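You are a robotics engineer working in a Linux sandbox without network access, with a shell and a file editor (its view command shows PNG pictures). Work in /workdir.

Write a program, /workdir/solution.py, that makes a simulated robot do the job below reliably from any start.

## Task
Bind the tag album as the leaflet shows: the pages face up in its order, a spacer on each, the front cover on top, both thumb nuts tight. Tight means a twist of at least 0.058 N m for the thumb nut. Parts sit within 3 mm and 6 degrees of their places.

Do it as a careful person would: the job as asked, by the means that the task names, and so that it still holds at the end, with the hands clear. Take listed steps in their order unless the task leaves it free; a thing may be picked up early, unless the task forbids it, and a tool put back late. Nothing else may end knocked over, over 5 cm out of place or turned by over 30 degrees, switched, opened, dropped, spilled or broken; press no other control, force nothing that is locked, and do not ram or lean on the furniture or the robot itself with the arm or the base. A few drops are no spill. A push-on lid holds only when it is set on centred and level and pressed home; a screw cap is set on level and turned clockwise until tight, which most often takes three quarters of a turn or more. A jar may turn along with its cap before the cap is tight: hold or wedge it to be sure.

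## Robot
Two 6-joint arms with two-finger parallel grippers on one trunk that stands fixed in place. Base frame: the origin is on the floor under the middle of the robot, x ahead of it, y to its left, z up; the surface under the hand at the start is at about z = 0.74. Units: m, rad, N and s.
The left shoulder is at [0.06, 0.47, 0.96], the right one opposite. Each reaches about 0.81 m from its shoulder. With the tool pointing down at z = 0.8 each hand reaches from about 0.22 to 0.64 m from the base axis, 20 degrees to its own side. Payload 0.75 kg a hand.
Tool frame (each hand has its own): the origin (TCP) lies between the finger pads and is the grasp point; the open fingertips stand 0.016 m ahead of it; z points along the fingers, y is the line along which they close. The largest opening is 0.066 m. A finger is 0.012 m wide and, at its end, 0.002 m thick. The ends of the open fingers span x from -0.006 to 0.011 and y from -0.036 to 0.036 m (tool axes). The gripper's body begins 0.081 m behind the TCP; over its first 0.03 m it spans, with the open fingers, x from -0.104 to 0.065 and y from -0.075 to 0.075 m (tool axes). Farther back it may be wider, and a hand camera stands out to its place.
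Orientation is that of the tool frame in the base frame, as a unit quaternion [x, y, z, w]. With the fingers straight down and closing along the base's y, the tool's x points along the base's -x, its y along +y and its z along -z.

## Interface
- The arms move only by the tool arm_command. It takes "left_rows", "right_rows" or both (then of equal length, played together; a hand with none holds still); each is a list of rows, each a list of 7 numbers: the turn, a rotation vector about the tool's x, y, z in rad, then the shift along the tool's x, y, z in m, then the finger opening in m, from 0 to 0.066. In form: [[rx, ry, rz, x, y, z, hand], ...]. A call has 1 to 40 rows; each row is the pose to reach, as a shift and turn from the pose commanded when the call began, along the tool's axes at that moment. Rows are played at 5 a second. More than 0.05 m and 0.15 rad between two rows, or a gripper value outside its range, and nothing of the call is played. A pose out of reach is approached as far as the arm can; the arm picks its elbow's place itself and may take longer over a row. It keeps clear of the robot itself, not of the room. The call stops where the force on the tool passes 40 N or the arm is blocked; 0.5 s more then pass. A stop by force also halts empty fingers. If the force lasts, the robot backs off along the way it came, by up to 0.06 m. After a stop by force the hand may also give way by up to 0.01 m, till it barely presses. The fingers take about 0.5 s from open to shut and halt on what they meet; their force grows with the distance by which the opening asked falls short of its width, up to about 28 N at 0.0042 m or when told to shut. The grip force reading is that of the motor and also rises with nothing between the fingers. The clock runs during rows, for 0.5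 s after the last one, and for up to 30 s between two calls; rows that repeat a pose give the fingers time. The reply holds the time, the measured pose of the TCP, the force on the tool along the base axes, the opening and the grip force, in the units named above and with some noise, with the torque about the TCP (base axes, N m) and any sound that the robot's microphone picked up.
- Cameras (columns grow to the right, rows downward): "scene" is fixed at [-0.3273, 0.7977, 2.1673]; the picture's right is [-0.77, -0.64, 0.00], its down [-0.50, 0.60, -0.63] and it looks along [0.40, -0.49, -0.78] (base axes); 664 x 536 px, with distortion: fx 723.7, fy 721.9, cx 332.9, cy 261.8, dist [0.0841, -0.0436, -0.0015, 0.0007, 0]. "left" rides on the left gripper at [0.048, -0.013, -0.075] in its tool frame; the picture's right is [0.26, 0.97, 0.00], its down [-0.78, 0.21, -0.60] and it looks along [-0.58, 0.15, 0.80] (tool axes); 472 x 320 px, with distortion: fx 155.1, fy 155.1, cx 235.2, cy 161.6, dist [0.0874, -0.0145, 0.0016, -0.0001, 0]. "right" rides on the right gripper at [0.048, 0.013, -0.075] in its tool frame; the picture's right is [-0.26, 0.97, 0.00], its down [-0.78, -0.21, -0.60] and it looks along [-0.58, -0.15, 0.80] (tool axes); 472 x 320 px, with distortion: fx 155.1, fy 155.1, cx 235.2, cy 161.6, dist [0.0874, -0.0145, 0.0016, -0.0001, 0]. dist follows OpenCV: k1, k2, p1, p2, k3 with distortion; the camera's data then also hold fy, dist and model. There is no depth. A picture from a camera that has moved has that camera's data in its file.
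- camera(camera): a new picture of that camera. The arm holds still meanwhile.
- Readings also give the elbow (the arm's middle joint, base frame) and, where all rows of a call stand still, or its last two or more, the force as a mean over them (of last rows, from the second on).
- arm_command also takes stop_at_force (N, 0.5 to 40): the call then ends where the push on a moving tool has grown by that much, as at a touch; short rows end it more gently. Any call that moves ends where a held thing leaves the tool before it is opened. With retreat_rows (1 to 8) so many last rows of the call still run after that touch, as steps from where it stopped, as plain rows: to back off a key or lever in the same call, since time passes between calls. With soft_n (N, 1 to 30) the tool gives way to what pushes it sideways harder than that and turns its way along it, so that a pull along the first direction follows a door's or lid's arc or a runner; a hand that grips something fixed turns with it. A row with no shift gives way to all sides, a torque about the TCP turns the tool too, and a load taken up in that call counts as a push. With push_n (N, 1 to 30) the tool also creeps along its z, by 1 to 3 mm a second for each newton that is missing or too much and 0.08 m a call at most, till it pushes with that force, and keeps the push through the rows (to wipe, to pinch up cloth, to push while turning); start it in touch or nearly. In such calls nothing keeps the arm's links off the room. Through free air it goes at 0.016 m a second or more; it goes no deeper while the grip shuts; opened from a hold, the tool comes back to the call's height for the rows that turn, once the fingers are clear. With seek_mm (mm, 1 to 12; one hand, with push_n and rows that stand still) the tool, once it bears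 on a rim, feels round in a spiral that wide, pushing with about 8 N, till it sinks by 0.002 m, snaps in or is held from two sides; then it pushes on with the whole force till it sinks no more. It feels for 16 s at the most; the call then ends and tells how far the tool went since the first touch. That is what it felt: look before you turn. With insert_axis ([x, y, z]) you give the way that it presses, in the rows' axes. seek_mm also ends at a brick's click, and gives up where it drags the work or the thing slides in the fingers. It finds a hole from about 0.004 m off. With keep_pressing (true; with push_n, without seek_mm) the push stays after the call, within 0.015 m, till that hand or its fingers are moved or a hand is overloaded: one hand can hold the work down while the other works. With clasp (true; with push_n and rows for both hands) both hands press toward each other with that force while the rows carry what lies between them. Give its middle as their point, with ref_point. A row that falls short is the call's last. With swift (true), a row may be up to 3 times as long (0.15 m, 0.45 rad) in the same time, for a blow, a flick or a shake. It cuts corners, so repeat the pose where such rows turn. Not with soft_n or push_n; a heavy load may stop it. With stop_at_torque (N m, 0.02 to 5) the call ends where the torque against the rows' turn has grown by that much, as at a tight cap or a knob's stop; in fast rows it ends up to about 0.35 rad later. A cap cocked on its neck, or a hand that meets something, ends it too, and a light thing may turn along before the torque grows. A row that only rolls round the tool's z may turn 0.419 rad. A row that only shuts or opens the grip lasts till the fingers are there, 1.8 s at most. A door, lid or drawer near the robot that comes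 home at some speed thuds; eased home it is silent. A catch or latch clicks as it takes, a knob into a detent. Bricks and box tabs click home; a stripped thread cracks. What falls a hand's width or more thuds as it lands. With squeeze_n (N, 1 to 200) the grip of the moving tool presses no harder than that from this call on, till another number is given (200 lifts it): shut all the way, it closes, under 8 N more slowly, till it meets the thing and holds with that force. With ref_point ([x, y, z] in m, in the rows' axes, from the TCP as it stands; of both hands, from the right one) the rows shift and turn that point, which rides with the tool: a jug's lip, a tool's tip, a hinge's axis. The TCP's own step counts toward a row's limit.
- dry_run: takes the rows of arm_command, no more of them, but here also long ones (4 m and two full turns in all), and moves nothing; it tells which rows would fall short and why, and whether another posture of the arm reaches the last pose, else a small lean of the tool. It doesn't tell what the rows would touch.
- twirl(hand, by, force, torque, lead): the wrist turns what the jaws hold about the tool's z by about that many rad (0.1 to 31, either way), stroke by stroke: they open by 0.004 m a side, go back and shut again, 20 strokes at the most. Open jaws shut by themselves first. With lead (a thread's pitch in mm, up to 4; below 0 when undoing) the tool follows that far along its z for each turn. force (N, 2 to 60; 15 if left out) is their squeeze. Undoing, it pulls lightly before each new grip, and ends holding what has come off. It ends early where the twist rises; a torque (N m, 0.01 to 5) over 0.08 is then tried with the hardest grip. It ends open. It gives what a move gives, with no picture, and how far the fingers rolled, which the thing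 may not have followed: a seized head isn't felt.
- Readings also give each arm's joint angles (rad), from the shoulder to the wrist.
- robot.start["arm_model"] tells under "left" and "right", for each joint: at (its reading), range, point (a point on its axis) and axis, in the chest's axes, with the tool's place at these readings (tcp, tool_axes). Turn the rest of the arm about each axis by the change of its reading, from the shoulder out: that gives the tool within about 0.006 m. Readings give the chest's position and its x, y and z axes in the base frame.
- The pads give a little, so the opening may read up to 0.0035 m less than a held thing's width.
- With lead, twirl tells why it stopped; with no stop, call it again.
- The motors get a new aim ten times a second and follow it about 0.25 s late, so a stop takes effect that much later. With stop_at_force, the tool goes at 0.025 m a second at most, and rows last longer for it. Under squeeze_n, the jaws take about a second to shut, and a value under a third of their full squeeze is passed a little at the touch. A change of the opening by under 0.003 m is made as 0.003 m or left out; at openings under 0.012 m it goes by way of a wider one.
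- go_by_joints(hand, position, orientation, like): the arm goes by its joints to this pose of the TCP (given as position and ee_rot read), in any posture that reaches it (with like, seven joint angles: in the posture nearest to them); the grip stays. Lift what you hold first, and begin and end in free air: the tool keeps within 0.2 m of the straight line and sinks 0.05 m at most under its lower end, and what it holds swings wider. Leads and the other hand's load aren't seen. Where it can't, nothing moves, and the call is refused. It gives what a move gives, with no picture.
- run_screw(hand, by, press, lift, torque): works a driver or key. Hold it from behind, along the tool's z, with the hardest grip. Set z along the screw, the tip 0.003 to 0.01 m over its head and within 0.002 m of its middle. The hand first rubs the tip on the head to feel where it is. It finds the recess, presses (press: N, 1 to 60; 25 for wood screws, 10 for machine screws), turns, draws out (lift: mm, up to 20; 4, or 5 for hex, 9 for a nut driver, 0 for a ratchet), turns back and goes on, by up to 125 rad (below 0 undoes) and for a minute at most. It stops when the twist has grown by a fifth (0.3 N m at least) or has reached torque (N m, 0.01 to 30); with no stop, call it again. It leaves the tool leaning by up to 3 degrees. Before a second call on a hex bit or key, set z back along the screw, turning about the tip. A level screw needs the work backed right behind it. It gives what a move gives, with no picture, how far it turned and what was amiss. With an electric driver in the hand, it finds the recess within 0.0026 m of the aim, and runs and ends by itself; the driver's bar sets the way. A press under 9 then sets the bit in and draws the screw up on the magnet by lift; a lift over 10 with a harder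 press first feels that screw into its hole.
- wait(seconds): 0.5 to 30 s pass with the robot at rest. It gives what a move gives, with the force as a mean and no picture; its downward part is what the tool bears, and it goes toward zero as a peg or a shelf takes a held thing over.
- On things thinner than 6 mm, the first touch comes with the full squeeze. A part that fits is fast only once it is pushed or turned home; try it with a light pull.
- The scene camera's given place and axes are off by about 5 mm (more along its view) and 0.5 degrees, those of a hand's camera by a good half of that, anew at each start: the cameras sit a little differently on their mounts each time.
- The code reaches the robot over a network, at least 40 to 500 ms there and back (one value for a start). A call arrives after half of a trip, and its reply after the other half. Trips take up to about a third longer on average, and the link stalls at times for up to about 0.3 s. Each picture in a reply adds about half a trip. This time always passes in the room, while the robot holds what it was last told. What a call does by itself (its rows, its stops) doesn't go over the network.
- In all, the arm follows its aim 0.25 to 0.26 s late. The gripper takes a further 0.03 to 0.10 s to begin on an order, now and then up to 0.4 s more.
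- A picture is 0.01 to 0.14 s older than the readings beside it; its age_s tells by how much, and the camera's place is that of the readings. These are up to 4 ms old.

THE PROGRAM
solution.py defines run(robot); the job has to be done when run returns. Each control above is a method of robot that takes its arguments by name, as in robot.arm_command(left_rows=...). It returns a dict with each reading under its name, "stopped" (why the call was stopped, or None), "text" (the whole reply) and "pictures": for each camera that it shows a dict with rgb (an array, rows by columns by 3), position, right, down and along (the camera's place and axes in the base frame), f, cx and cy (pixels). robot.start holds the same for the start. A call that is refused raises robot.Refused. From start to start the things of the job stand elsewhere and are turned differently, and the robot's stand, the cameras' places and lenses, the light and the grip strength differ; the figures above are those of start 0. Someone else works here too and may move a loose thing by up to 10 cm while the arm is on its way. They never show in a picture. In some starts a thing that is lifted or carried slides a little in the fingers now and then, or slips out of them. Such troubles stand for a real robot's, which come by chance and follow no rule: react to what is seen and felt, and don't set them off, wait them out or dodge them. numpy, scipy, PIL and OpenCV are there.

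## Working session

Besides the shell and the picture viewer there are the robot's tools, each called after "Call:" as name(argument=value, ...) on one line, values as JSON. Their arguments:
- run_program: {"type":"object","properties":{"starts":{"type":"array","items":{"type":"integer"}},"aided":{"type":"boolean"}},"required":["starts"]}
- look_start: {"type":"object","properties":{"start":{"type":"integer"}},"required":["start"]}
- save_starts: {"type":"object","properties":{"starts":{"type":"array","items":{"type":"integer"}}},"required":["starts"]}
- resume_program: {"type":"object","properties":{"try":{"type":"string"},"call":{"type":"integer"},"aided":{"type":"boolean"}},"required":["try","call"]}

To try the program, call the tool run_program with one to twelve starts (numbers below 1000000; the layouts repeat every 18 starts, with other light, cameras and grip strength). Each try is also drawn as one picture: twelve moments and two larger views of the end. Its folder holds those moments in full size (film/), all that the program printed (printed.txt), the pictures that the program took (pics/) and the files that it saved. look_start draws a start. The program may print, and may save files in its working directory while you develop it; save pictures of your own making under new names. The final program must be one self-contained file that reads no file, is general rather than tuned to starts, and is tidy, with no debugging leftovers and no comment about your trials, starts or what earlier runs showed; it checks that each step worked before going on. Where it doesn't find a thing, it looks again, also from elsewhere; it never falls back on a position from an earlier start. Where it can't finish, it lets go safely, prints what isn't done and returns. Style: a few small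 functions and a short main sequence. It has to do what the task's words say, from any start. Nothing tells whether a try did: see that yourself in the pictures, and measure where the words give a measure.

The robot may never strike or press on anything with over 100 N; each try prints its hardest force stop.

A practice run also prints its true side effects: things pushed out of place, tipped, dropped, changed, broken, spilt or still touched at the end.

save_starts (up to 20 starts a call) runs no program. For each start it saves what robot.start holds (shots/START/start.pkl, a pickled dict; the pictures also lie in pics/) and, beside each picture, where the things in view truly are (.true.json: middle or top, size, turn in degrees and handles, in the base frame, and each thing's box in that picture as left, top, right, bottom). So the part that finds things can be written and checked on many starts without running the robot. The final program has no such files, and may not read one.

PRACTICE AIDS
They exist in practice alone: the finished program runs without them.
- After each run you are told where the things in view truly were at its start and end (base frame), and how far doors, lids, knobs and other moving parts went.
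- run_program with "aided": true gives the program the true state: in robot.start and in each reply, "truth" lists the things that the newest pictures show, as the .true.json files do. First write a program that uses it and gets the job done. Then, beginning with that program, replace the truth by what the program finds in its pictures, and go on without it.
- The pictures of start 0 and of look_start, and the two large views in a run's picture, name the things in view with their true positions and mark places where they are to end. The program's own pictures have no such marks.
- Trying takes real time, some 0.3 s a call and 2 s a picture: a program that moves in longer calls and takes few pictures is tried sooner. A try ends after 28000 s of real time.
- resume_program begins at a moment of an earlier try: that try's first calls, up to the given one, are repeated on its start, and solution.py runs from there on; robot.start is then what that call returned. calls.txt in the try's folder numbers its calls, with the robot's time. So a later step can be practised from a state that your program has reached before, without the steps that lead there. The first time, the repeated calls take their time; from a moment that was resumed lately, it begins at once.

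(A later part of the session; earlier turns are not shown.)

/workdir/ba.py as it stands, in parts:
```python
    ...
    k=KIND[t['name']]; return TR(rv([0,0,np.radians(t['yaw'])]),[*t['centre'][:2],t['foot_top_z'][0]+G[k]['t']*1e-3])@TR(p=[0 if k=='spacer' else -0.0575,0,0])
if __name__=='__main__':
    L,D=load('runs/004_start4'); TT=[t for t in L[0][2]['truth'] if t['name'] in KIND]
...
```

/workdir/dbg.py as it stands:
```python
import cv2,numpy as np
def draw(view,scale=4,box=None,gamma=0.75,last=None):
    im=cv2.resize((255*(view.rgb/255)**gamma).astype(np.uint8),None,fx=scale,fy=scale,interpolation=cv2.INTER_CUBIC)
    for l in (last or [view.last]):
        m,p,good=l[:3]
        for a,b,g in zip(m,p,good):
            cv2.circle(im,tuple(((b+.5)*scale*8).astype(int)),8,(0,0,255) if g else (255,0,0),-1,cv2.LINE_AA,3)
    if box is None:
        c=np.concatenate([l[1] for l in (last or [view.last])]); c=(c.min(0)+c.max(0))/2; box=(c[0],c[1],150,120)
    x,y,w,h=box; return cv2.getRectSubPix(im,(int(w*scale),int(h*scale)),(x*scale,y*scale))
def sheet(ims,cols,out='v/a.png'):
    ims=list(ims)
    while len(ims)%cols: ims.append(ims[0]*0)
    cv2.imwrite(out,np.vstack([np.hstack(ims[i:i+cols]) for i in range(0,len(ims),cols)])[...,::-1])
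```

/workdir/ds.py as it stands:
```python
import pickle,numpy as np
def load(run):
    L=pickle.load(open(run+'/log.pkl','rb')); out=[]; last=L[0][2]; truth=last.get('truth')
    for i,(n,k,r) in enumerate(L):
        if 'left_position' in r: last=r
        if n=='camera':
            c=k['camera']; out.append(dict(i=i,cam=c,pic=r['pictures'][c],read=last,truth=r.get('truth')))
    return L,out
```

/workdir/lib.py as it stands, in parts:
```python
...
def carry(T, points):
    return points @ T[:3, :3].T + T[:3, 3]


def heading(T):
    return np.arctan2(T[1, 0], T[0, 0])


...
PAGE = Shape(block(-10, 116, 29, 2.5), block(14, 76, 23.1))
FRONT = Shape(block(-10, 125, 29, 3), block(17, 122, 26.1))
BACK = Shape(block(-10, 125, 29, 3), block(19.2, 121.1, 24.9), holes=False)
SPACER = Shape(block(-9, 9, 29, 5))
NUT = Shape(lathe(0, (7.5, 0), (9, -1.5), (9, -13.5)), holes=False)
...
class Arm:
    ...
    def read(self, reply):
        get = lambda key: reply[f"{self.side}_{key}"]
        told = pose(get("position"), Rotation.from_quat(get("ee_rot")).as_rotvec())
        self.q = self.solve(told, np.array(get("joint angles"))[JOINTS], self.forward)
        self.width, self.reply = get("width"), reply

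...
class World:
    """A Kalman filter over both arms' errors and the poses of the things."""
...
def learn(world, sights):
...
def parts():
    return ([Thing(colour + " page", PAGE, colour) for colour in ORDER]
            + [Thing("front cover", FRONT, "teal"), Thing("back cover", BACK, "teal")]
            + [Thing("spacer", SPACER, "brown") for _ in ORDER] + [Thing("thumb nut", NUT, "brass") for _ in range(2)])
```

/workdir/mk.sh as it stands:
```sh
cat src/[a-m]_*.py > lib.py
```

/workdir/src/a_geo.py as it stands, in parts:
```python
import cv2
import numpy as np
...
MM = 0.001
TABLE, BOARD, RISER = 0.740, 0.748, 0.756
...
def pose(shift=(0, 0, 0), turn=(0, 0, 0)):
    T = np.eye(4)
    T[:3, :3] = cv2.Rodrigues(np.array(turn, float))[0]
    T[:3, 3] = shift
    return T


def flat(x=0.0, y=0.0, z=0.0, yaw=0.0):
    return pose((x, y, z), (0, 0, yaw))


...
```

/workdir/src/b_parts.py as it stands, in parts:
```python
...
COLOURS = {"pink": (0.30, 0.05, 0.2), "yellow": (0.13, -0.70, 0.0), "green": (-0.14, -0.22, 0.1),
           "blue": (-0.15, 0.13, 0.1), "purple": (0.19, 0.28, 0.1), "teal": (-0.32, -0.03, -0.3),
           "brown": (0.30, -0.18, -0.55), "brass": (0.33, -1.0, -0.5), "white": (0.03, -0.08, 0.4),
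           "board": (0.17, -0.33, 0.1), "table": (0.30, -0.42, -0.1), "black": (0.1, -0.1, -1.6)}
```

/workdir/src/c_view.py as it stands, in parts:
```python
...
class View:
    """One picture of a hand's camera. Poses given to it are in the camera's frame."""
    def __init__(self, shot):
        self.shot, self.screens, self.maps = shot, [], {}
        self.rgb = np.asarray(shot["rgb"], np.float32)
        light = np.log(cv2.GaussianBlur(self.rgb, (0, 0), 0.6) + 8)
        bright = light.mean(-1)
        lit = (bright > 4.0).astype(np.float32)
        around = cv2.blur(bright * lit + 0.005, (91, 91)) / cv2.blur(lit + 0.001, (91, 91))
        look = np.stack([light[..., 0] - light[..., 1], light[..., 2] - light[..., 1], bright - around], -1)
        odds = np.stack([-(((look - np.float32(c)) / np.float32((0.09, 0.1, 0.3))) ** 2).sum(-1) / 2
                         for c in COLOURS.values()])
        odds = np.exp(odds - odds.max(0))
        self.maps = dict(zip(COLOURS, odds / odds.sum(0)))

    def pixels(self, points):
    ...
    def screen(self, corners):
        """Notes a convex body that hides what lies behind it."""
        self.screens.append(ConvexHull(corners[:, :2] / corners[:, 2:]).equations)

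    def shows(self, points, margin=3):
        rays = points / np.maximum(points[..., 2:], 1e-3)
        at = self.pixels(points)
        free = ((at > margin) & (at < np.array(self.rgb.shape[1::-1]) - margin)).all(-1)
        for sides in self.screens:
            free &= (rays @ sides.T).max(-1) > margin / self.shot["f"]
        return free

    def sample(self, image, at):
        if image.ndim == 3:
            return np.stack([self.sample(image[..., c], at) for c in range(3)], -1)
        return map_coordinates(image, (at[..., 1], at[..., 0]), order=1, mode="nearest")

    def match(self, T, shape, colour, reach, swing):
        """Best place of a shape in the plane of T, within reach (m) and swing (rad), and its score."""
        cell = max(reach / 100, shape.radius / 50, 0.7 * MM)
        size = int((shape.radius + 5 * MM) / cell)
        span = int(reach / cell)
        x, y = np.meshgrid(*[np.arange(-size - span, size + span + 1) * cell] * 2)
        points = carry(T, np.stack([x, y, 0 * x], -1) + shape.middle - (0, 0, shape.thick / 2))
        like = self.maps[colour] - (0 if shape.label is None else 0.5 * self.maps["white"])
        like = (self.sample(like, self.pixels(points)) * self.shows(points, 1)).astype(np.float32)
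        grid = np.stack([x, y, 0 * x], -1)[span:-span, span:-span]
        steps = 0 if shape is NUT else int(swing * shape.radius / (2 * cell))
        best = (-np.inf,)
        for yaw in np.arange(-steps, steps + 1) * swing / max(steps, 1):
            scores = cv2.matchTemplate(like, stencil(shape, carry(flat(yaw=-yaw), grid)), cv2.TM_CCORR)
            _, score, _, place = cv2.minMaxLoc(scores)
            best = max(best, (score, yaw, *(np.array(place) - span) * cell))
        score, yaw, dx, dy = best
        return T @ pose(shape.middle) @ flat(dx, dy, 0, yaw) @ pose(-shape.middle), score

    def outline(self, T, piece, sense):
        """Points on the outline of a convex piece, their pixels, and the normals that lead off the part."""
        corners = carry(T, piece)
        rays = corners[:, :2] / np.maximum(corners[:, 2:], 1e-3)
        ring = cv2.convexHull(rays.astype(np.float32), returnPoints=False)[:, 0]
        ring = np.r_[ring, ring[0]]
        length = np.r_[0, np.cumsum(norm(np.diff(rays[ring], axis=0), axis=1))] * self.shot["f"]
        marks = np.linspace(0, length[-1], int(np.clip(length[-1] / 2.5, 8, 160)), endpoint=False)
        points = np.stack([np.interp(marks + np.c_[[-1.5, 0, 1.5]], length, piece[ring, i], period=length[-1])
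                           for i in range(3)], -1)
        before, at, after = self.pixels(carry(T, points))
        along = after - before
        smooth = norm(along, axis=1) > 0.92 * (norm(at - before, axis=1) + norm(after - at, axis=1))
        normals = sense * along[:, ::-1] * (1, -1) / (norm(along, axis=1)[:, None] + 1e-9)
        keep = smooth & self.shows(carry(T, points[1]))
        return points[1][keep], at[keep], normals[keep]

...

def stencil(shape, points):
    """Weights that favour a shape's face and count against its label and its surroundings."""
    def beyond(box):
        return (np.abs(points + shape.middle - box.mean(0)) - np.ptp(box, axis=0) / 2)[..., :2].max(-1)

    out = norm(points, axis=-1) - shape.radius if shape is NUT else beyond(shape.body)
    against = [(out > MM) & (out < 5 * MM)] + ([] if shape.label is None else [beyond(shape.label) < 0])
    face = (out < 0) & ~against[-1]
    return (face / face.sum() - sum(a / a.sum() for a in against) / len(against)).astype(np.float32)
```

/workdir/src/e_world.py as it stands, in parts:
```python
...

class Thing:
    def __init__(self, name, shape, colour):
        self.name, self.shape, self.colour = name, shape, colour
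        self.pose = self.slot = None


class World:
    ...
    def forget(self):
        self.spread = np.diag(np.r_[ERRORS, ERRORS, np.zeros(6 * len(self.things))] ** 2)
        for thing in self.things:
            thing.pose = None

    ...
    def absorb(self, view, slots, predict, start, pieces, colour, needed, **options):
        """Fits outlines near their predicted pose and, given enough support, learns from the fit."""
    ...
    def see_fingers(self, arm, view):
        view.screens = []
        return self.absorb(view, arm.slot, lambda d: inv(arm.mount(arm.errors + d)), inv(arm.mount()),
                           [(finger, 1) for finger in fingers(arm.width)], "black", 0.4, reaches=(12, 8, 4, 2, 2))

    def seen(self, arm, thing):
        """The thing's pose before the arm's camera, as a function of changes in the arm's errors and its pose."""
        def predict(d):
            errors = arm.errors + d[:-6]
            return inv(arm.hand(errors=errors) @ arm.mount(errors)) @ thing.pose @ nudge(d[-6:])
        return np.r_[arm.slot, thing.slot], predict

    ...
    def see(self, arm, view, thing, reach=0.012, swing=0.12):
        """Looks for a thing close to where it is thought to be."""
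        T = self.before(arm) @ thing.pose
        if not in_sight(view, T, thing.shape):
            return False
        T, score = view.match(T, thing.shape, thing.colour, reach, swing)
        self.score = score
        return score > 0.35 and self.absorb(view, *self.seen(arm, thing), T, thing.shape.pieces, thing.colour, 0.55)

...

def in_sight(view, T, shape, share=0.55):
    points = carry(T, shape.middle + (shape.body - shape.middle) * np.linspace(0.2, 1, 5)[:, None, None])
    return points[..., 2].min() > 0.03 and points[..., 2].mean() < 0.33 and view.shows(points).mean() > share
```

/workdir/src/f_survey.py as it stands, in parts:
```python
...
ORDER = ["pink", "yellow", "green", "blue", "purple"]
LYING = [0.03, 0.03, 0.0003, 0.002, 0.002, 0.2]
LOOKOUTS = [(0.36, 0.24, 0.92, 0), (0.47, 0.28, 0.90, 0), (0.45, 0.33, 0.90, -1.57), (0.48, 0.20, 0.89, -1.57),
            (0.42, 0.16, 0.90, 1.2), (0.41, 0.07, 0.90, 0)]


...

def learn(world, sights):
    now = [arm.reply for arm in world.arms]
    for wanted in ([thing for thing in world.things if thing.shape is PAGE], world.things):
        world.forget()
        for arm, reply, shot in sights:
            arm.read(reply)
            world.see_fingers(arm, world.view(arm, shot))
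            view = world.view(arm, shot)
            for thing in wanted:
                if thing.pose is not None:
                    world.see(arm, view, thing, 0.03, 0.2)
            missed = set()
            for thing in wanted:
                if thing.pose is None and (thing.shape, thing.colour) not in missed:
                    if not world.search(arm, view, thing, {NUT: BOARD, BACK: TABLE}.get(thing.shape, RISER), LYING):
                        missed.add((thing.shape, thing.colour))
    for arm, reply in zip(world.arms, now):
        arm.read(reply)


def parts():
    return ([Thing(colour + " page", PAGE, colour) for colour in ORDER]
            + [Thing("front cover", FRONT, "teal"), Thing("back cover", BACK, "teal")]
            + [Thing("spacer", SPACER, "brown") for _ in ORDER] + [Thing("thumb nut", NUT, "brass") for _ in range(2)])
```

Call:
run_program(starts=[3,6,12,9], aided=true)

```text
start 3: the program ran to its end; ended at 58 s after 32 calls; force stops 0; side effects: none; picture: runs/007_start3/film.png
truly, at the start (base frame, m): back cover middle [0.43, 0.043, 0.767], turned -86.0 degrees; album page middle [0.511, 0.348, 0.76], turned -87.0 degrees; spine spacer middle [0.319, 0.207, 0.758], turned -87.0 degrees; album page middle [0.325, -0.28, 0.76], turned -90.0 degrees; spine spacer middle [0.419, 0.212, 0.758], turned -87.0 degrees; album page middle [0.312, 0.337, 0.76], turned -87.0 degrees; spine spacer middle [0.519, 0.218, 0.758], turned -87.0 degrees; album page middle [0.425, -0.28, 0.76], turned -90.0 degrees; spine spacer middle [0.325, -0.15, 0.758], turned -90.0 degrees; album page middle [0.412, 0.342, 0.76], turned -87.0 degrees; spine spacer middle [0.425, -0.15, 0.758], turned -90.0 degrees; front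 cover middle [0.525, -0.28, 0.757], turned -90.0 degrees; thumb nut middle [0.5, -0.155, 0.755], turned 90.0 degrees; thumb nut middle [0.551, -0.17, 0.755], turned -83.0 degrees; page board middle [0.414, 0.307, 0.748], turned -87.0 degrees; cover board middle [0.425, -0.245, 0.748], turned -90.0 degrees
truly, at the end (base frame, m): back cover middle [0.43, 0.043, 0.767], turned -86.0 degrees; album page middle [0.511, 0.348, 0.76], turned -87.0 degrees; spine spacer middle [0.319, 0.207, 0.758], turned -87.0 degrees; album page middle [0.325, -0.28, 0.76], turned -90.0 degrees; spine spacer middle [0.419, 0.212, 0.758], turned -87.0 degrees; album page middle [0.312, 0.337, 0.76], turned -87.0 degrees; spine spacer middle [0.519, 0.218, 0.758], turned -87.0 degrees; album page middle [0.425, -0.28, 0.76], turned -90.0 degrees; spine spacer middle [0.325, -0.15, 0.758], turned -90.0 degrees; album page middle [0.412, 0.342, 0.76], turned -87.0 degrees; spine spacer middle [0.425, -0.15, 0.758], turned -90.0 degrees; front cover middle [0.525, -0.28, 0.757], turned -90.0 degrees; thumb nut middle [0.5, -0.155, 0.755], turned 90.0 degrees; thumb nut middle [0.551, -0.17, 0.755], turned -83.0 degrees; page board middle [0.414, 0.307, 0.748], turned -87.0 degrees; cover board middle [0.425, -0.245, 0.748], turned -90.0 degrees

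start 6: the program ran to its end; ended at 57 s after 31 calls; force stops 0; side effects: none; picture: runs/007_start6/film.png
truly, at the start (base frame, m): back cover middle [0.512, -0.055, 0.767], turned -58.0 degrees; album page middle [0.6, 0.259, 0.76], turned -86.0 degrees; spine spacer middle [0.409, 0.116, 0.758], turned -86.0 degrees; album page middle [0.375, -0.377, 0.76], turned -89.0 degrees; spine spacer middle [0.509, 0.123, 0.758], turned -86.0 degrees; album page middle [0.4, 0.245, 0.76], turned -86.0 degrees; spine spacer middle [0.608, 0.129, 0.758], turned -86.0 degrees; album page middle [0.475, -0.376, 0.76], turned -89.0 degrees; spine spacer middle [0.373, -0.247, 0.758], turned -89.0 degrees; album page middle [0.5, 0.252, 0.76], turned -86.0 degrees; spine spacer middle [0.473, -0.246, 0.758], turned -89.0 degrees; front cover middle [0.575, -0.375, 0.757], turned -89.0 degrees; thumb nut middle [0.548, -0.251, 0.755], turned 91.0 degrees; thumb nut middle [0.607, -0.27, 0.755], turned -147.0 degrees; cover board middle [0.474, -0.341, 0.748], turned -89.0 degrees; page board middle [0.502, 0.217, 0.748], turned -86.0 degrees
truly, at the end (base frame, m): back cover middle [0.512, -0.055, 0.767], turned -58.0 degrees; album page middle [0.6, 0.259, 0.76], turned -86.0 degrees; spine spacer middle [0.409, 0.116, 0.758], turned -86.0 degrees; album page middle [0.375, -0.377, 0.76], turned -89.0 degrees; spine spacer middle [0.509, 0.123, 0.758], turned -86.0 degrees; album page middle [0.4, 0.245, 0.76], turned -86.0 degrees; spine spacer middle [0.608, 0.129, 0.758], turned -86.0 degrees; album page middle [0.475, -0.376, 0.76], turned -89.0 degrees; spine spacer middle [0.373, -0.247, 0.758], turned -89.0 degrees; album page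 middle [0.5, 0.252, 0.76], turned -86.0 degrees; front cover middle [0.575, -0.375, 0.757], turned -89.0 degrees; thumb nut middle [0.548, -0.251, 0.755], turned 91.0 degrees; thumb nut middle [0.607, -0.27, 0.755], turned -147.0 degrees; cover board middle [0.474, -0.341, 0.748], turned -89.0 degrees; page board middle [0.502, 0.217, 0.748], turned -86.0 degrees; tea towel middle [0.676, 0.467, 0.761], its own corners [[0.557, 0.538, 0.747], [0.557, 0.382, 0.759], [0.793, 0.396, 0.747], [0.793, 0.537, 0.747]], 32% lying open

start 12: the program ran to its end; ended at 64 s after 31 calls; force stops 0; side effects: none; picture: runs/007_start12/film.png
truly, at the start (base frame, m): back cover middle [0.403, 0.025, 0.767], turned -22.0 degrees; album page middle [0.541, 0.34, 0.76], turned -95.0 degrees; spine spacer middle [0.331, 0.228, 0.758], turned -95.0 degrees; album page middle [0.344, -0.274, 0.76], turned -94.0 degrees; spine spacer middle [0.431, 0.219, 0.758], turned -95.0 degrees; album page middle [0.342, 0.357, 0.76], turned -95.0 degrees; spine spacer middle [0.53, 0.211, 0.758], turned -95.0 degrees; album page middle [0.443, -0.28, 0.76], turned -94.0 degrees; spine spacer middle [0.352, -0.144, 0.758], turned -94.0 degrees; album page middle [0.442, 0.349, 0.76], turned -95.0 degrees; spine spacer middle [0.451, -0.15, 0.758], turned -94.0 degrees; front cover middle [0.543, -0.286, 0.757], turned -94.0 degrees; thumb nut middle [0.526, -0.16, 0.755], turned 86.0 degrees; thumb nut middle [0.593, -0.144, 0.755], turned -90.0 degrees; page board middle [0.439, 0.314, 0.748], turned -95.0 degrees; cover board middle [0.445, -0.245, 0.748], turned -94.0 degrees
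truly, at the end (base frame, m): back cover middle [0.403, 0.025, 0.767], turned -22.0 degrees; album page middle [0.541, 0.34, 0.76], turned -95.0 degrees; spine spacer middle [0.331, 0.228, 0.758], turned -95.0 degrees; album page middle [0.344, -0.274, 0.76], turned -94.0 degrees; spine spacer middle [0.431, 0.219, 0.758], turned -95.0 degrees; album page middle [0.342, 0.357, 0.76], turned -95.0 degrees; spine spacer middle [0.53, 0.211, 0.758], turned -95.0 degrees; album page middle [0.443, -0.28, 0.76], turned -94.0 degrees; spine spacer middle [0.352, -0.144, 0.758], turned -94.0 degrees; album page middle [0.442, 0.349, 0.76], turned -95.0 degrees; spine spacer middle [0.451, -0.15, 0.758], turned -94.0 degrees; front cover middle [0.543, -0.286, 0.757], turned -94.0 degrees; thumb nut middle [0.526, -0.16, 0.755], turned 86.0 degrees; thumb nut middle [0.593, -0.144, 0.755], turned -90.0 degrees; page board middle [0.439, 0.314, 0.748], turned -95.0 degrees; cover board middle [0.445, -0.245, 0.748], turned -94.0 degrees

start 9: the program ran to its end; ended at 52 s after 31 calls; force stops 0; side effects: none; picture: runs/007_start9/film.png
truly, at the start (base frame, m): back cover middle [0.423, -0.061, 0.767], turned -99.0 degrees; album page middle [0.507, 0.239, 0.76], turned -91.0 degrees; spine spacer middle [0.304, 0.113, 0.758], turned -91.0 degrees; album page middle [0.3, -0.385, 0.76], turned -87.0 degrees; spine spacer middle [0.404, 0.111, 0.758], turned -91.0 degrees; album page middle [0.307, 0.243, 0.76], turned -91.0 degrees; spine spacer middle [0.504, 0.109, 0.758], turned -91.0 degrees; album page middle [0.4, -0.38, 0.76], turned -87.0 degrees; spine spacer middle [0.293, -0.256, 0.758], turned -87.0 degrees; album page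 middle [0.407, 0.241, 0.76], turned -91.0 degrees; spine spacer middle [0.393, -0.25, 0.758], turned -87.0 degrees; front cover middle [0.499, -0.375, 0.757], turned -87.0 degrees; thumb nut middle [0.468, -0.251, 0.755], turned 93.0 degrees; thumb nut middle [0.52, -0.249, 0.755], turned 93.0 degrees; cover board middle [0.398, -0.345, 0.748], turned -87.0 degrees; leaflet middle [0.712, -0.142, 0.873], turned -82.0 degrees
truly, at the end (base frame, m): back cover middle [0.423, -0.061, 0.767], turned -99.0 degrees; album page middle [0.507, 0.239, 0.76], turned -91.0 degrees; spine spacer middle [0.304, 0.113, 0.758], turned -91.0 degrees; album page middle [0.3, -0.385, 0.76], turned -87.0 degrees; spine spacer middle [0.404, 0.111, 0.758], turned -91.0 degrees; album page middle [0.307, 0.243, 0.76], turned -91.0 degrees; spine spacer middle [0.504, 0.109, 0.758], turned -91.0 degrees; album page middle [0.4, -0.38, 0.76], turned -87.0 degrees; spine spacer middle [0.293, -0.256, 0.758], turned -87.0 degrees; album page middle [0.407, 0.241, 0.76], turned -91.0 degrees; spine spacer middle [0.393, -0.25, 0.758], turned -87.0 degrees; front cover middle [0.499, -0.375, 0.757], turned -87.0 degrees; thumb nut middle [0.468, -0.251, 0.755], turned 93.0 degrees; thumb nut middle [0.52, -0.249, 0.755], turned 93.0 degrees; cover board middle [0.398, -0.345, 0.748], turned -87.0 degrees; page board middle [0.406, 0.206, 0.748], turned -91.0 degrees
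```

```bash
cd /workdir; cat > t17.py <<'E'
import lib,sys,pickle,time,json,glob
from lib import *
from ds import load
from dbg import *
np.set_printoptions(precision=1,suppress=True,linewidth=200)
def truth(s):
    T=[]
    for f in glob.glob(f'shots/{int(s)%18}/pics/*.true.json'):
        for t in json.load(open(f))['things']:
            if not any(u['centre']==t['centre'] for u in T): T.append(t)
    return T
NM={PAGE:'album page',FRONT:'front cover',BACK:'back cover',SPACER:'spine spacer',NUT:'thumb nut'}
def report(W,TT):
    for th in W.things:
        if th.pose is None: print('MISSING',th.name,end='; '); continue
        c=carry(th.pose,np.array([0.0575*(th.shape.label is not None),0,0]))
        t=min([t for t in TT if t['name']==NM[th.shape]],key=lambda t:norm(c[:2]-t['centre'][:2]))
        dy=(np.degrees(heading(th.pose))-t['yaw']+180)%360-180
        if th.shape is SPACER: dy=(dy+90)%180-90
        print(th.name.split()[0],(c[:2]-t['centre'][:2])*1e3,'' if th.shape is NUT else round(dy),end='; ')
    print()
if __name__=='__main__':
  ims=[]
  for run in sys.argv[1:]:
    L,D=load(run)
    class R: start=L[0][2]
    W=World(R,parts()); A=dict(zip(('left','right'),W.arms)); t=time.time()
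    learn(W,[(A[d['cam']],d['read'],d['pic']) for d in D[:12]]); print(run,time.time()-t)
    report(W,truth(run.split('start')[1]))
    for a in W.arms: print(a.side,a.errors*1e3)
    ims+=[d['pic']['rgb'] for d in D[:12]]
  sheet(ims[:12],4)
E
python3 t17.py runs/007_start{12,3,6,9}
```

```text
runs/007_start12 15.197993516921997
pink [0.3 4.8] 2; yellow [4.4 1.7] 1; green [-2.7  0.8] 1; blue [5.8 2.1] 1; purple [-1.6  2.4] 1; front [-133.8  310.8] 73; back [ 149.6 -303.4] -71; spacer [ 0.8 -0.4] 1; spacer [0.5 2.1] 1; spacer [1.2 3.2] 1; spacer [3.7 2.3] 1; spacer [5.4 2.9] 1; thumb [5.  3.5] ; thumb [5.1 3.4] ; 
left [  3.5 -11.4   8.4 -39.7   0.6  24.2   5.7 -31.3  -4.8  -1.   -0.5   2.1  -1.  -17.8   0.3  -7.5   0.6  10.    0.9  -5.3 -10.7]
right [-15.4  -7.8   9.3  33.3 -37.9 -51.  -56.   -6.7   1.3  -1.6   1.1   0.4  -2.9  -4.1  -3.6  -4.7  -1.5   3.6   0.7   0.1  -3.1]
runs/007_start3 15.110182762145996
pink [  3.2 -13. ] 0; yellow [-5.4 -3.6] 0; green [  0.5 -12. ] 0; blue [-5.1 -4.1] 0; purple [  1.3 -12.1] 0; front [-96.6 309.7] 4; back [  93.1 -323.4] -5; spacer [ -0.4 -11.6] 0; spacer [  0.8 -12.1] 0; spacer [  2.2 -14.1] -1; spacer [-4.4 -2.6] 0; spacer [-3.5 -3.9] 3; thumb [-4.  -4.5] ; thumb [-4.7 -4.1] ; 
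left [ -8.7 -14.7   3.3  59.8 -12.6 -42.4 -27.7 -34.1  -3.7  -0.3  -0.9   1.8   7.9 -11.3   5.3   1.1   0.8  -0.4  -5.4  -0.5  -2.2]
right [-14.8 -18.7  31.2  26.9 -18.8 -10.9   8.9 -12.8  -2.4  -2.    1.4   1.6   0.   -4.5  -7.2   1.2  -1.9  -4.    4.6  -3.8   4.6]
runs/007_start6 16.030672073364258
pink [3.2 7.2] 1; yellow [8.1 0.2] 0; green [2.7 4.5] 1; blue [8.4 1.1] 0; purple [3.  5.7] 1; front [8.1 2.5] 0; back [5.4 2.3] 0; spacer [4.5 4.3] 1; spacer [4.5 5.7] 1; spacer [5.7 8.1] 1; spacer [1.3 7.6] 1; spacer [7.2 1.3] 0; thumb [8.7 3.1] ; MISSING thumb nut; 
left [-15.1  -8.2  14.7   1.4 -12.7  -9.5  17.6   4.6   3.    0.2   0.4  -0.1   2.6  -1.2  -1.2   2.8   0.7  -2.4  -1.8   4.    2.2]
right [ -0.6  -5.8   0.3  12.6 -41.1  28.7 -15.6   0.   -2.3  -0.8  -1.    0.5   2.3  -2.2   0.9   0.4  -0.6   0.8  -1.5   0.5   4.5]
runs/007_start9 14.905404806137085
pink [1.3 4.3] 1; yellow [ 5.2 23.5] -179; green [-0.3  2.1] 0; blue [ 7.8 -0.6] 1; purple [0.7 3.1] 1; front [-74.2 314.2] -11; back [  88.3 -315.5] 12; spacer [2.2 3. ] 0; spacer [2.9 4. ] 0; spacer [133.7 -66.8] -34; spacer [1.4 2.1] 0; spacer [5.9 0.7] 1; thumb [7.7 1.4] ; thumb [8.8 3.1] ; 
left [-16.9  -2.   -3.4   2.2  24.7  15.8 -22.3 -10.3  -0.6  -0.8   0.6   2.7  -6.2  -0.4  -1.2   1.6   0.2  -0.5   0.1   5.3   4. ]
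right [  2.2  -9.   -1.5 -12.8 -12.9 -65.7  10.4  -9.    2.7  -2.6   1.2  -1.3 -13.1 -12.2  -4.5   1.5  -1.7   0.9  -1.3   2.5   5.9]
```

View /workdir/v/a.png

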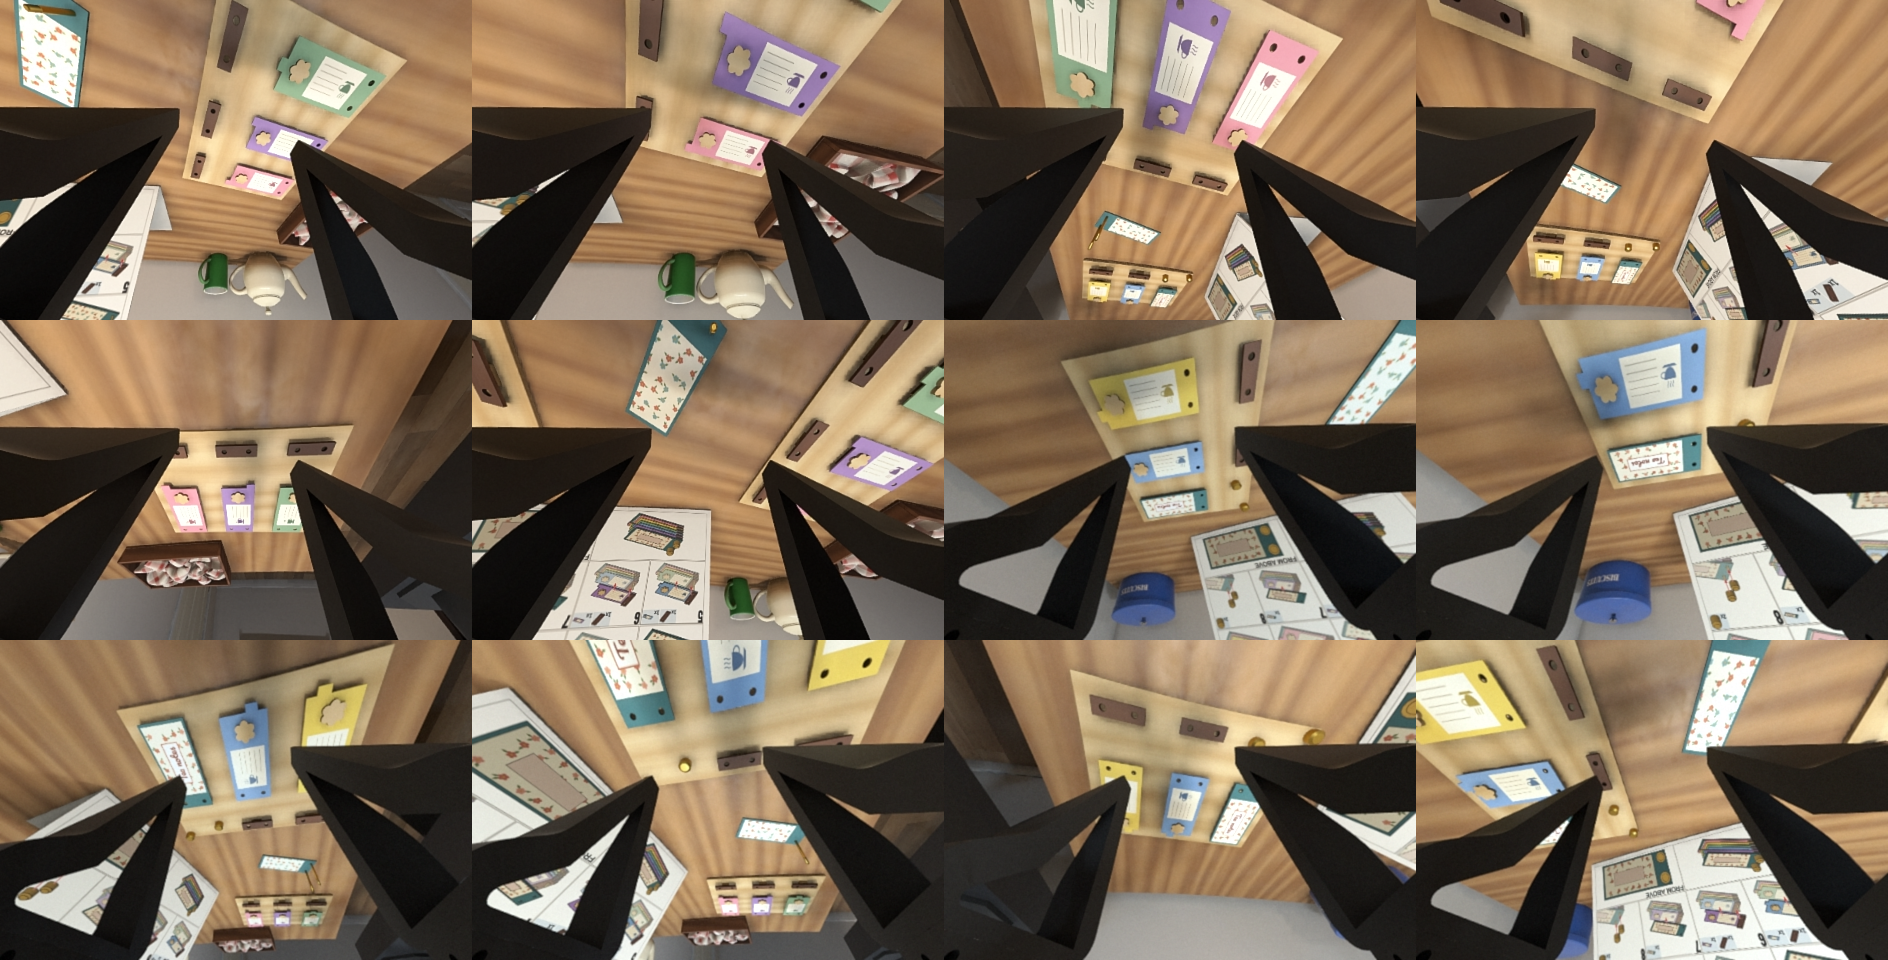

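```bash
cd /workdir; cat > t18.py <<'E'
from t17 import *
ims=[];maps=[]
for run in ['runs/007_start12','runs/007_start3','runs/007_start6','runs/007_start9','runs/006_start0','runs/004_start4']:
    L,D=load(run); n=0
    for d in D[::-1]:
        if d['cam']!='right': continue
        js=[t for t in d['truth'] if t['name']=='thumb nut' and 'box' in t]
        for t in js:
            a,b,c,e=t['box']
            if c-a<9 or n>=6 or min(a,b)<5: continue
            v=View(d['pic']); n+=1
            f=lambda im:cv2.resize(cv2.getRectSubPix(im,(40,40),((a+c)/2,(b+e)/2)),None,fx=3.6,fy=3.6,interpolation=cv2.INTER_CUBIC)
            ims.append(np.hstack([f(d['pic']['rgb']),f((np.stack([v.maps['brass'],v.maps['yellow'],v.maps['brown']],-1)*255).astype(np.uint8))]))
    while len(ims)%6: ims.append(ims[0]*0)
sheet(ims,6)
E
python3 t18.py
```

```text
Traceback (most recent call last):
  File "/workdir/t18.py", line 15, in <module>
    sheet(ims,6)
    ~~~~~^^^^^^^
  File "/workdir/dbg.py", line 14, in sheet
    cv2.imwrite(out,np.vstack([np.hstack(ims[i:i+cols]) for i in range(0,len(ims),cols)])[...,::-1])
                    ~~~~~~~~~^^^^^^^^^^^^^^^^^^^^^^^^^^^^^^^^^^^^^^^^^^^^^^^^^^^^^^^^^^^^
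ValueError: need at least one array to concatenate
```

View /workdir/v/a.png

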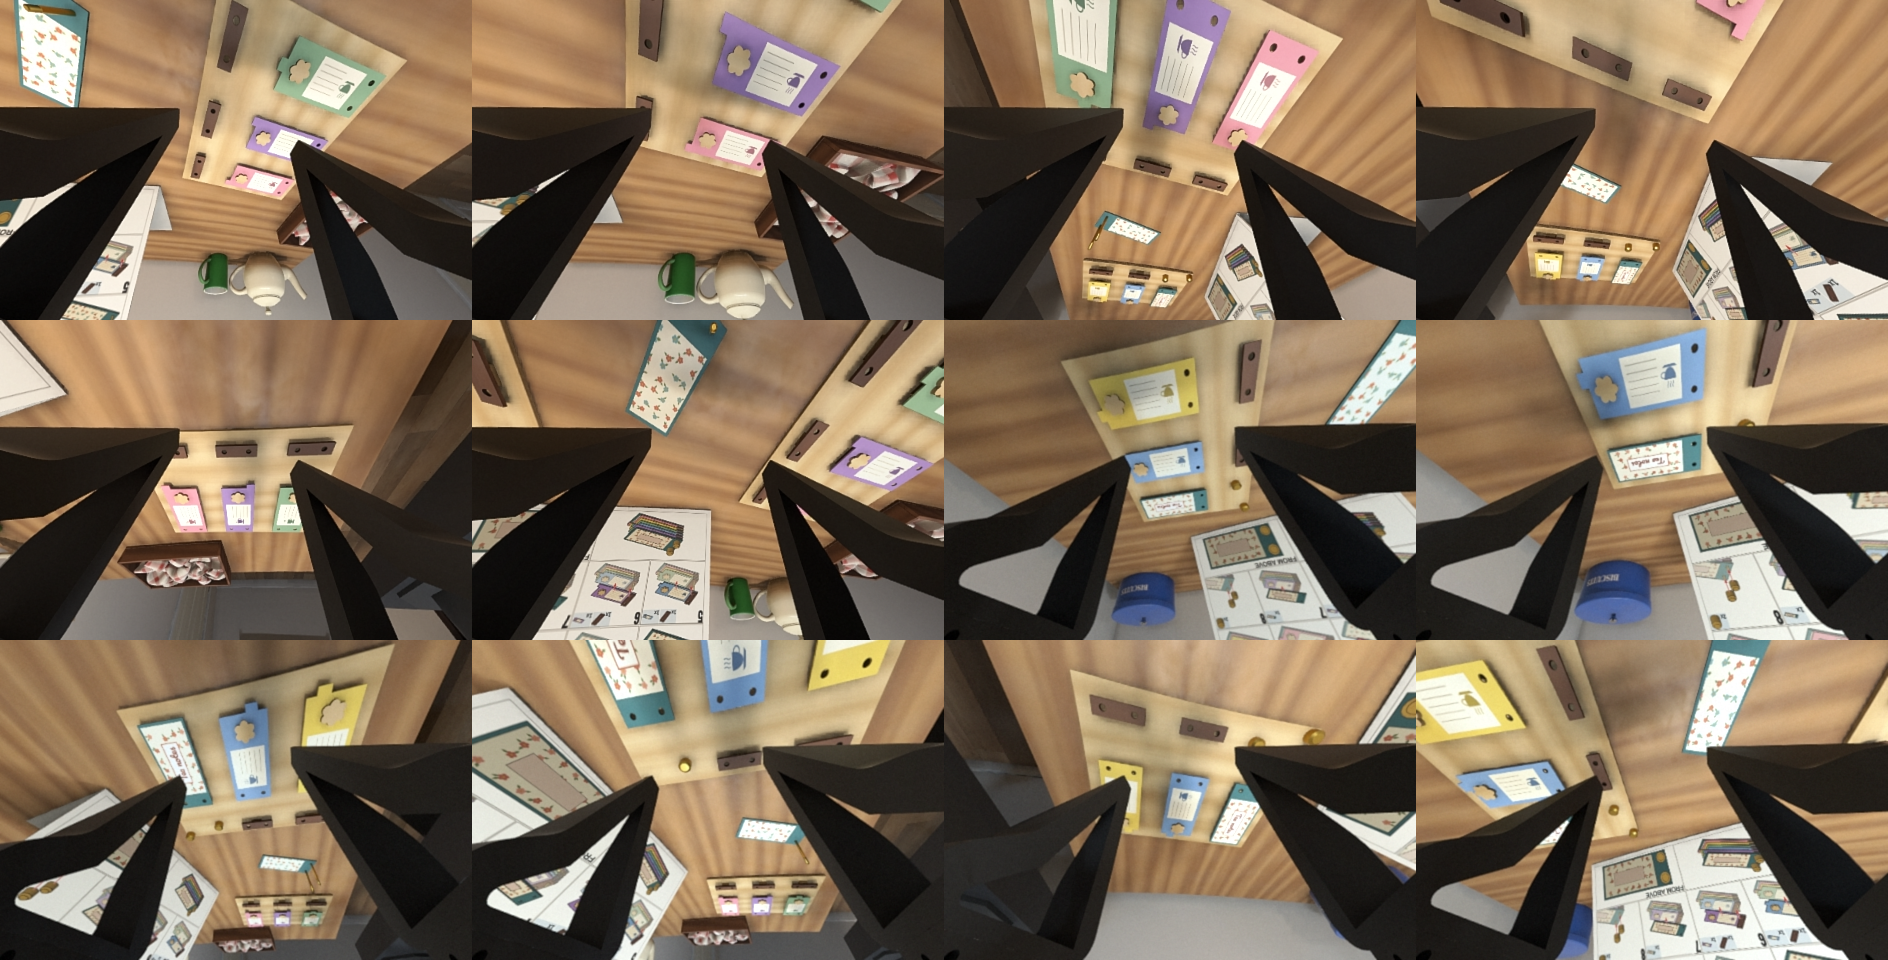

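```bash
cd /workdir; python3 - <<'E'
s=open('src/c_view.py').read()
a=s.index('    def match('); b=s.index('    def outline(')
s=s[:a]+s[b:]
s=s.replace('''def stencil(shape''','''def match(sights, shape, colour, reach, swing):
    """The shift (within reach along x and y) and turn (within swing) that best lay a shape on its colour.

    Each sight is a picture with the same unshifted pose as it lies before that camera.
    """
    cell = max(np.max(reach) / 250, shape.radius / 50, 0.7 * MM)
    size, span = int((shape.radius + 5 * MM) / cell), (np.ones(2) * reach / cell).astype(int)
    x, y = np.meshgrid(*(np.arange(-size - n, size + n + 1) * cell for n in span))
    plane, total, weights = np.stack([x, y, 0 * x], -1), 0, 1e-6
    for view, T in sights:
        points = carry(T, plane + shape.middle - (0, 0, shape.thick / 2))
        like = view.maps[colour] - (0 if shape.label is None else 0.5 * view.maps["white"])
        weight = view.shows(points, 1) / norm(points, axis=-1) ** 4
        total, weights = total + weight * view.sample(like, view.pixels(points)), weights + weight
    like, window = (total / weights).astype(np.float32), plane[span[1]:-span[1], span[0]:-span[0]]
    steps = 0 if shape is NUT else int(swing * shape.radius / (2 * cell))
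    best = (-np.inf,)
    for yaw in np.arange(-steps, steps + 1) * swing / max(steps, 1):
        scores = cv2.matchTemplate(like, stencil(shape, carry(flat(yaw=-yaw), window)), cv2.TM_CCORR)
        _, score, _, place = cv2.minMaxLoc(scores)
        best = max(best, (score, *(place - span) * cell, yaw))
    score, dx, dy, yaw = best
    return pose(shape.middle) @ flat(dx, dy, 0, yaw) @ pose(-shape.middle), score


def stencil(shape''')
s=s.replace('''        odds = np.stack([-(((look - np.float32(c)) / np.float32((0.09, 0.1, 0.3))) ** 2).sum(-1) / 2
                         for c in COLOURS.values()])''','''        odds = np.stack([np.max([-(((look - np.float32(shade)) / np.float32((0.09, 0.1, 0.3))) ** 2).sum(-1) / 2
                                 for shade in shades], 0) for shades in COLOURS.values()])''')
open('src/c_view.py','w').write(s)
s=open('src/b_parts.py').read()
s=s[:s.index('COLOURS')]+'''COLOURS = {"pink": [(0.30, 0.05, 0.2)], "yellow": [(0.13, -0.70, 0.0)], "green": [(-0.14, -0.22, 0.1)],
           "blue": [(-0.15, 0.13, 0.1)], "purple": [(0.19, 0.28, 0.1)], "teal": [(-0.32, -0.03, -0.3)],
           "brown": [(0.30, -0.18, -0.55)], "brass": [(0.33, -1.0, -0.5)], "white": [(0.03, -0.08, 0.4)],
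           "wood": [(0.17, -0.33, 0.1), (0.30, -0.42, -0.1)], "black": [(0.1, -0.1, -1.6)]}
'''
open('src/b_parts.py','w').write(s)
s=open('src/e_world.py').read()
a=s.index('        T, score = view.match(T, thing'); b=s.index('def in_sight')
s=s[:a]+'''        shift, score = match([(view, T)], thing.shape, thing.colour, reach, swing)
        self.score = score
        return score > 0.35 and self.absorb(view, *self.seen(arm, thing), T @ shift, thing.shape.pieces, thing.colour, 0.55)

    def search(self, sights, thing, level, middle=(0.45, 0), reach=(0.22, 0.5), doubt=LYING):
        """Looks for a thing in a whole area, in pictures given with the room as it lies before their cameras."""
        shape, masked = thing.shape, []
        start = flat(*middle, level + shape.thick) @ pose(-shape.middle)
        for view, before in sights:
            view = copy.copy(view)
            for other in self.things:
                if other is not thing and other.pose is not None and other.shape.pieces:
                    view.screen(carry(before @ other.pose, other.shape.body))
            masked.append((view, before @ start))
        shift, score = match(masked, shape, thing.colour, reach, np.pi)
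        self.score = score
        self.place(thing, start @ shift if score > 0.4 else None, doubt)
        return thing.pose is not None


'''+s[b:]
s=s.replace("class Thing:","LYING = [0.03, 0.03, 0.0003, 0.002, 0.002, 0.2]\n\n\nclass Thing:")
open('src/e_world.py','w').write(s)
s=open('src/c_view.py').read()
s=s.replace('''        self.screens.append(ConvexHull(corners[:, :2] / corners[:, 2:]).equations)''','''        if corners[:, 2].min() > 0.01:
            self.screens = self.screens + [ConvexHull(corners[:, :2] / corners[:, 2:]).equations]''')
open('src/c_view.py','w').write(s)
s=open('src/a_geo.py').read().replace('import cv2','import copy\n\nimport cv2'); open('src/a_geo.py','w').write(s)
s=open('src/f_survey.py').read()
s=s.replace("LYING = [0.03, 0.03, 0.0003, 0.002, 0.002, 0.2]\n","")
a=s.index('def learn'); b=s.index('def parts')
s=s[:a]+'''def learn(world, sights):
    now = [arm.reply for arm in world.arms]
    pages = [thing for thing in world.things if thing.shape is PAGE]
    for wanted, reach in ((pages, 0.04), (world.things, 0.015)):
        views = []
        for arm, reply, shot in sights:
            arm.read(reply)
            views.append((world.view(arm, shot), world.before(arm)))
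        world.forget()
        for thing in wanted:
            level = {NUT: BOARD, BACK: TABLE}.get(thing.shape, RISER)
            world.search(views, thing, level, reach=(0.22, 0.16 if thing.shape is BACK else 0.5))
            print(thing.name, round(world.score, 2), end='; ')
        for arm, reply, shot in sights:
            arm.read(reply)
            world.see_fingers(arm, world.view(arm, shot))
            view = world.view(arm, shot)
            for thing in wanted:
                if thing.pose is not None:
                    world.see(arm, view, thing, reach, 0.2)
    for arm, reply in zip(world.arms, now):
        arm.read(reply)


'''+s[b:]
s=s.replace('[Thing("front cover", FRONT, "teal"), Thing("back cover", BACK, "teal")]','[Thing("back cover", BACK, "teal"), Thing("front cover", FRONT, "teal")]')
open('src/f_survey.py','w').write(s)
s=open('t17.py').read()
s=s.replace("    ims+=[d['pic']['rgb'] for d in D[:12]]\n  sheet(ims[:12],4)","""    n=0
    for d in D[6:12]:
        a=A[d['cam']]; a.read(d['read']); v=W.view(a,d['pic'])
        for th in W.things[-2:]:
            if th.pose is None or not in_sight(v,W.before(a)@th.pose,NUT) or n>5: continue
            c=v.pixels((W.before(a)@th.pose)[:3,3]); n+=1
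            f=lambda im:cv2.resize(cv2.getRectSubPix(im,(30,30),tuple(c)),None,fx=4,fy=4,interpolation=cv2.INTER_CUBIC)
            ims.append(np.hstack([f(d['pic']['rgb']),f((np.stack([v.maps['brass'],v.maps['yellow'],v.maps['brown']],-1)*255).astype(np.uint8))]))
  sheet(ims,6)""")
open('t17.py','w').write(s)
E
sh mk.sh; python3 t17.py runs/007_start{12,3,6,9}
```

```text
pink page 0.53; yellow page 0.72; green page 0.64; blue page 0.73; purple page 0.63; pink page 0.89; yellow page 0.85; green page 0.85; blue page 0.92; purple page 0.93; back cover 0.7; front cover 0.85; spacer 0.74; spacer 0.74; spacer 0.73; spacer 0.7; spacer 0.66; thumb nut 0.31; thumb nut 0.31; runs/007_start12 25.95535683631897
pink [0.1 4.4] 0; yellow [3.2 2.8] 1; green [-1.4  3.5] 1; blue [4.3 3.4] 1; purple [-1.1  3.6] 0; back [1.6 3.6] 1; front [2.9 4.7] 0; spacer [-0.1  3.1] 1; spacer [-1.2  4.3] 0; spacer [-2.1  4.3] 0; spacer [2.1 3.3] 1; spacer [3.1 4. ] 1; MISSING thumb nut; MISSING thumb nut; 
left [  9.7  -1.6   5.1 -51.    3.6  18.5  11.4   2.6   2.9   0.4  -0.2  -0.2   1.7  -3.9   2.3  -7.6   0.3  10.1   0.6  -2.5 -10.2]
right [  5.5  -7.   11.4   9.  -39.7 -25.2   2.6   2.6   2.1   0.4   0.6  -0.7  -4.3   1.4   1.1  -4.8  -1.6   3.5   2.2   0.5  -3.2]
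pink page 0.79; yellow page 0.75; green page 0.82; blue page 0.76; purple page 0.82; pink page 0.83; yellow page 0.83; green page 0.87; blue page 0.83; purple page 0.85; back cover 0.52; front cover 0.69; spacer 0.74; spacer 0.68; spacer 0.66; spacer 0.63; spacer 0.62; thumb nut 0.5; thumb nut 0.38; runs/007_start3 27.001365900039673
pink [ 2.3 -1.5] 0; yellow [ 0.4 -3.4] 0; green [ 0.5 -0.8] 0; blue [ 0.8 -3.4] 0; purple [ 0.9 -0.6] 0; back [-0.1 -1. ] 0; front [ 0.5 -2.8] -1; spacer [ 0.2 -0.1] 0; spacer [0.4 0.1] 0; spacer [ 0.3 -0.6] 0; spacer [ 0.7 -2.6] 0; spacer [ 0.3 -2.5] 0; thumb [ 1.7 -2.7] ; MISSING thumb nut; 
left [-18.9  -7.9   4.5  44.7  -0.8 -43.7  14.8  -0.4  -0.9  -0.6  -0.    0.2   3.1  -0.8   2.3   0.8   0.7  -0.6  -2.7   1.3  -1.5]
right [ -4.8 -15.5  20.3   6.3 -20.2   1.    4.5   5.1   0.5  -0.8   0.3   0.2   0.4   1.9  -0.3   1.1  -2.2  -4.1   7.6  -2.2   4.4]
pink page 0.79; yellow page 0.57; green page 0.79; blue page 0.71; purple page 0.72; pink page 0.83; yellow page 0.8; green page 0.85; blue page 0.83; purple page 0.8; back cover 0.49; front cover 0.71; spacer 0.71; spacer 0.69; spacer 0.62; spacer 0.61; spacer 0.59; thumb nut 0.49; thumb nut 0.28; runs/007_start6 26.033820629119873
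pink [ 2.7 11. ] 1; yellow [9.3 3.6] 0; green [2.5 7.5] 1; blue [9.6 4.4] 0; purple [2.6 9. ] 1; back [6.2 5.6] 0; front [9.7 6. ] 0; spacer [8.7 5. ] 0; spacer [4.9 7.3] 1; spacer [4.8 9.2] 1; spacer [8.5 4.7] 0; spacer [ 5.6 12.3] 1; thumb [9.  6.5] ; MISSING thumb nut; 
left [-20.1 -13.1  23.    0.9 -15.8  -9.1  27.4   7.6   2.9  -0.2   0.5  -0.    2.3  -0.8  -1.1   2.9   0.7  -2.4  -2.    3.9   2.1]
right [  4.8  -2.6  -4.3  10.7 -44.   35.   -1.6  -6.6  -2.8   0.2  -0.9   0.9   1.   -2.4   2.8   0.4  -0.6   0.8  -1.8   0.8   4.4]
pink page 0.72; yellow page 0.68; green page 0.63; blue page 0.66; purple page 0.59; pink page 0.82; yellow page 0.84; green page 0.81; blue page 0.75; purple page 0.68; back cover 0.49; front cover 0.6; spacer 0.75; spacer 0.69; spacer 0.65; spacer 0.58; spacer 0.5; thumb nut 0.38; thumb nut 0.38; runs/007_start9 25.635212898254395
pink [-4.4  2. ] 0; yellow [-0.1 -2. ] 1; green [-5.4  1.1] 0; blue [-0.1 -0.6] 1; purple [-4.9  1.5] 0; back [-2.7  1.4] 1; front [0.3 0.9] 0; spacer [-4.1  1. ] 0; spacer [-1.3 -0.1] 1; spacer [-3.9  1.6] 0; spacer [-3.9  2.3] 0; spacer [-1.2 -0.4] 1; MISSING thumb nut; MISSING thumb nut; 
left [-4.2 -5.3  7.1 -2.2 23.9 24.7 20.  -4.  -0.1  0.3 -0.   0.3  0.6  0.9  1.7  1.5  0.1 -0.5  0.4  6.5  4.2]
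right [ 10.1  -2.6   0.3 -15.7  -1.2 -50.5   7.3 -10.4  -1.   -0.3   1.7   0.2  -2.7   0.4  -1.3   1.2  -1.7   0.7   1.9   1.7   5.4]
```

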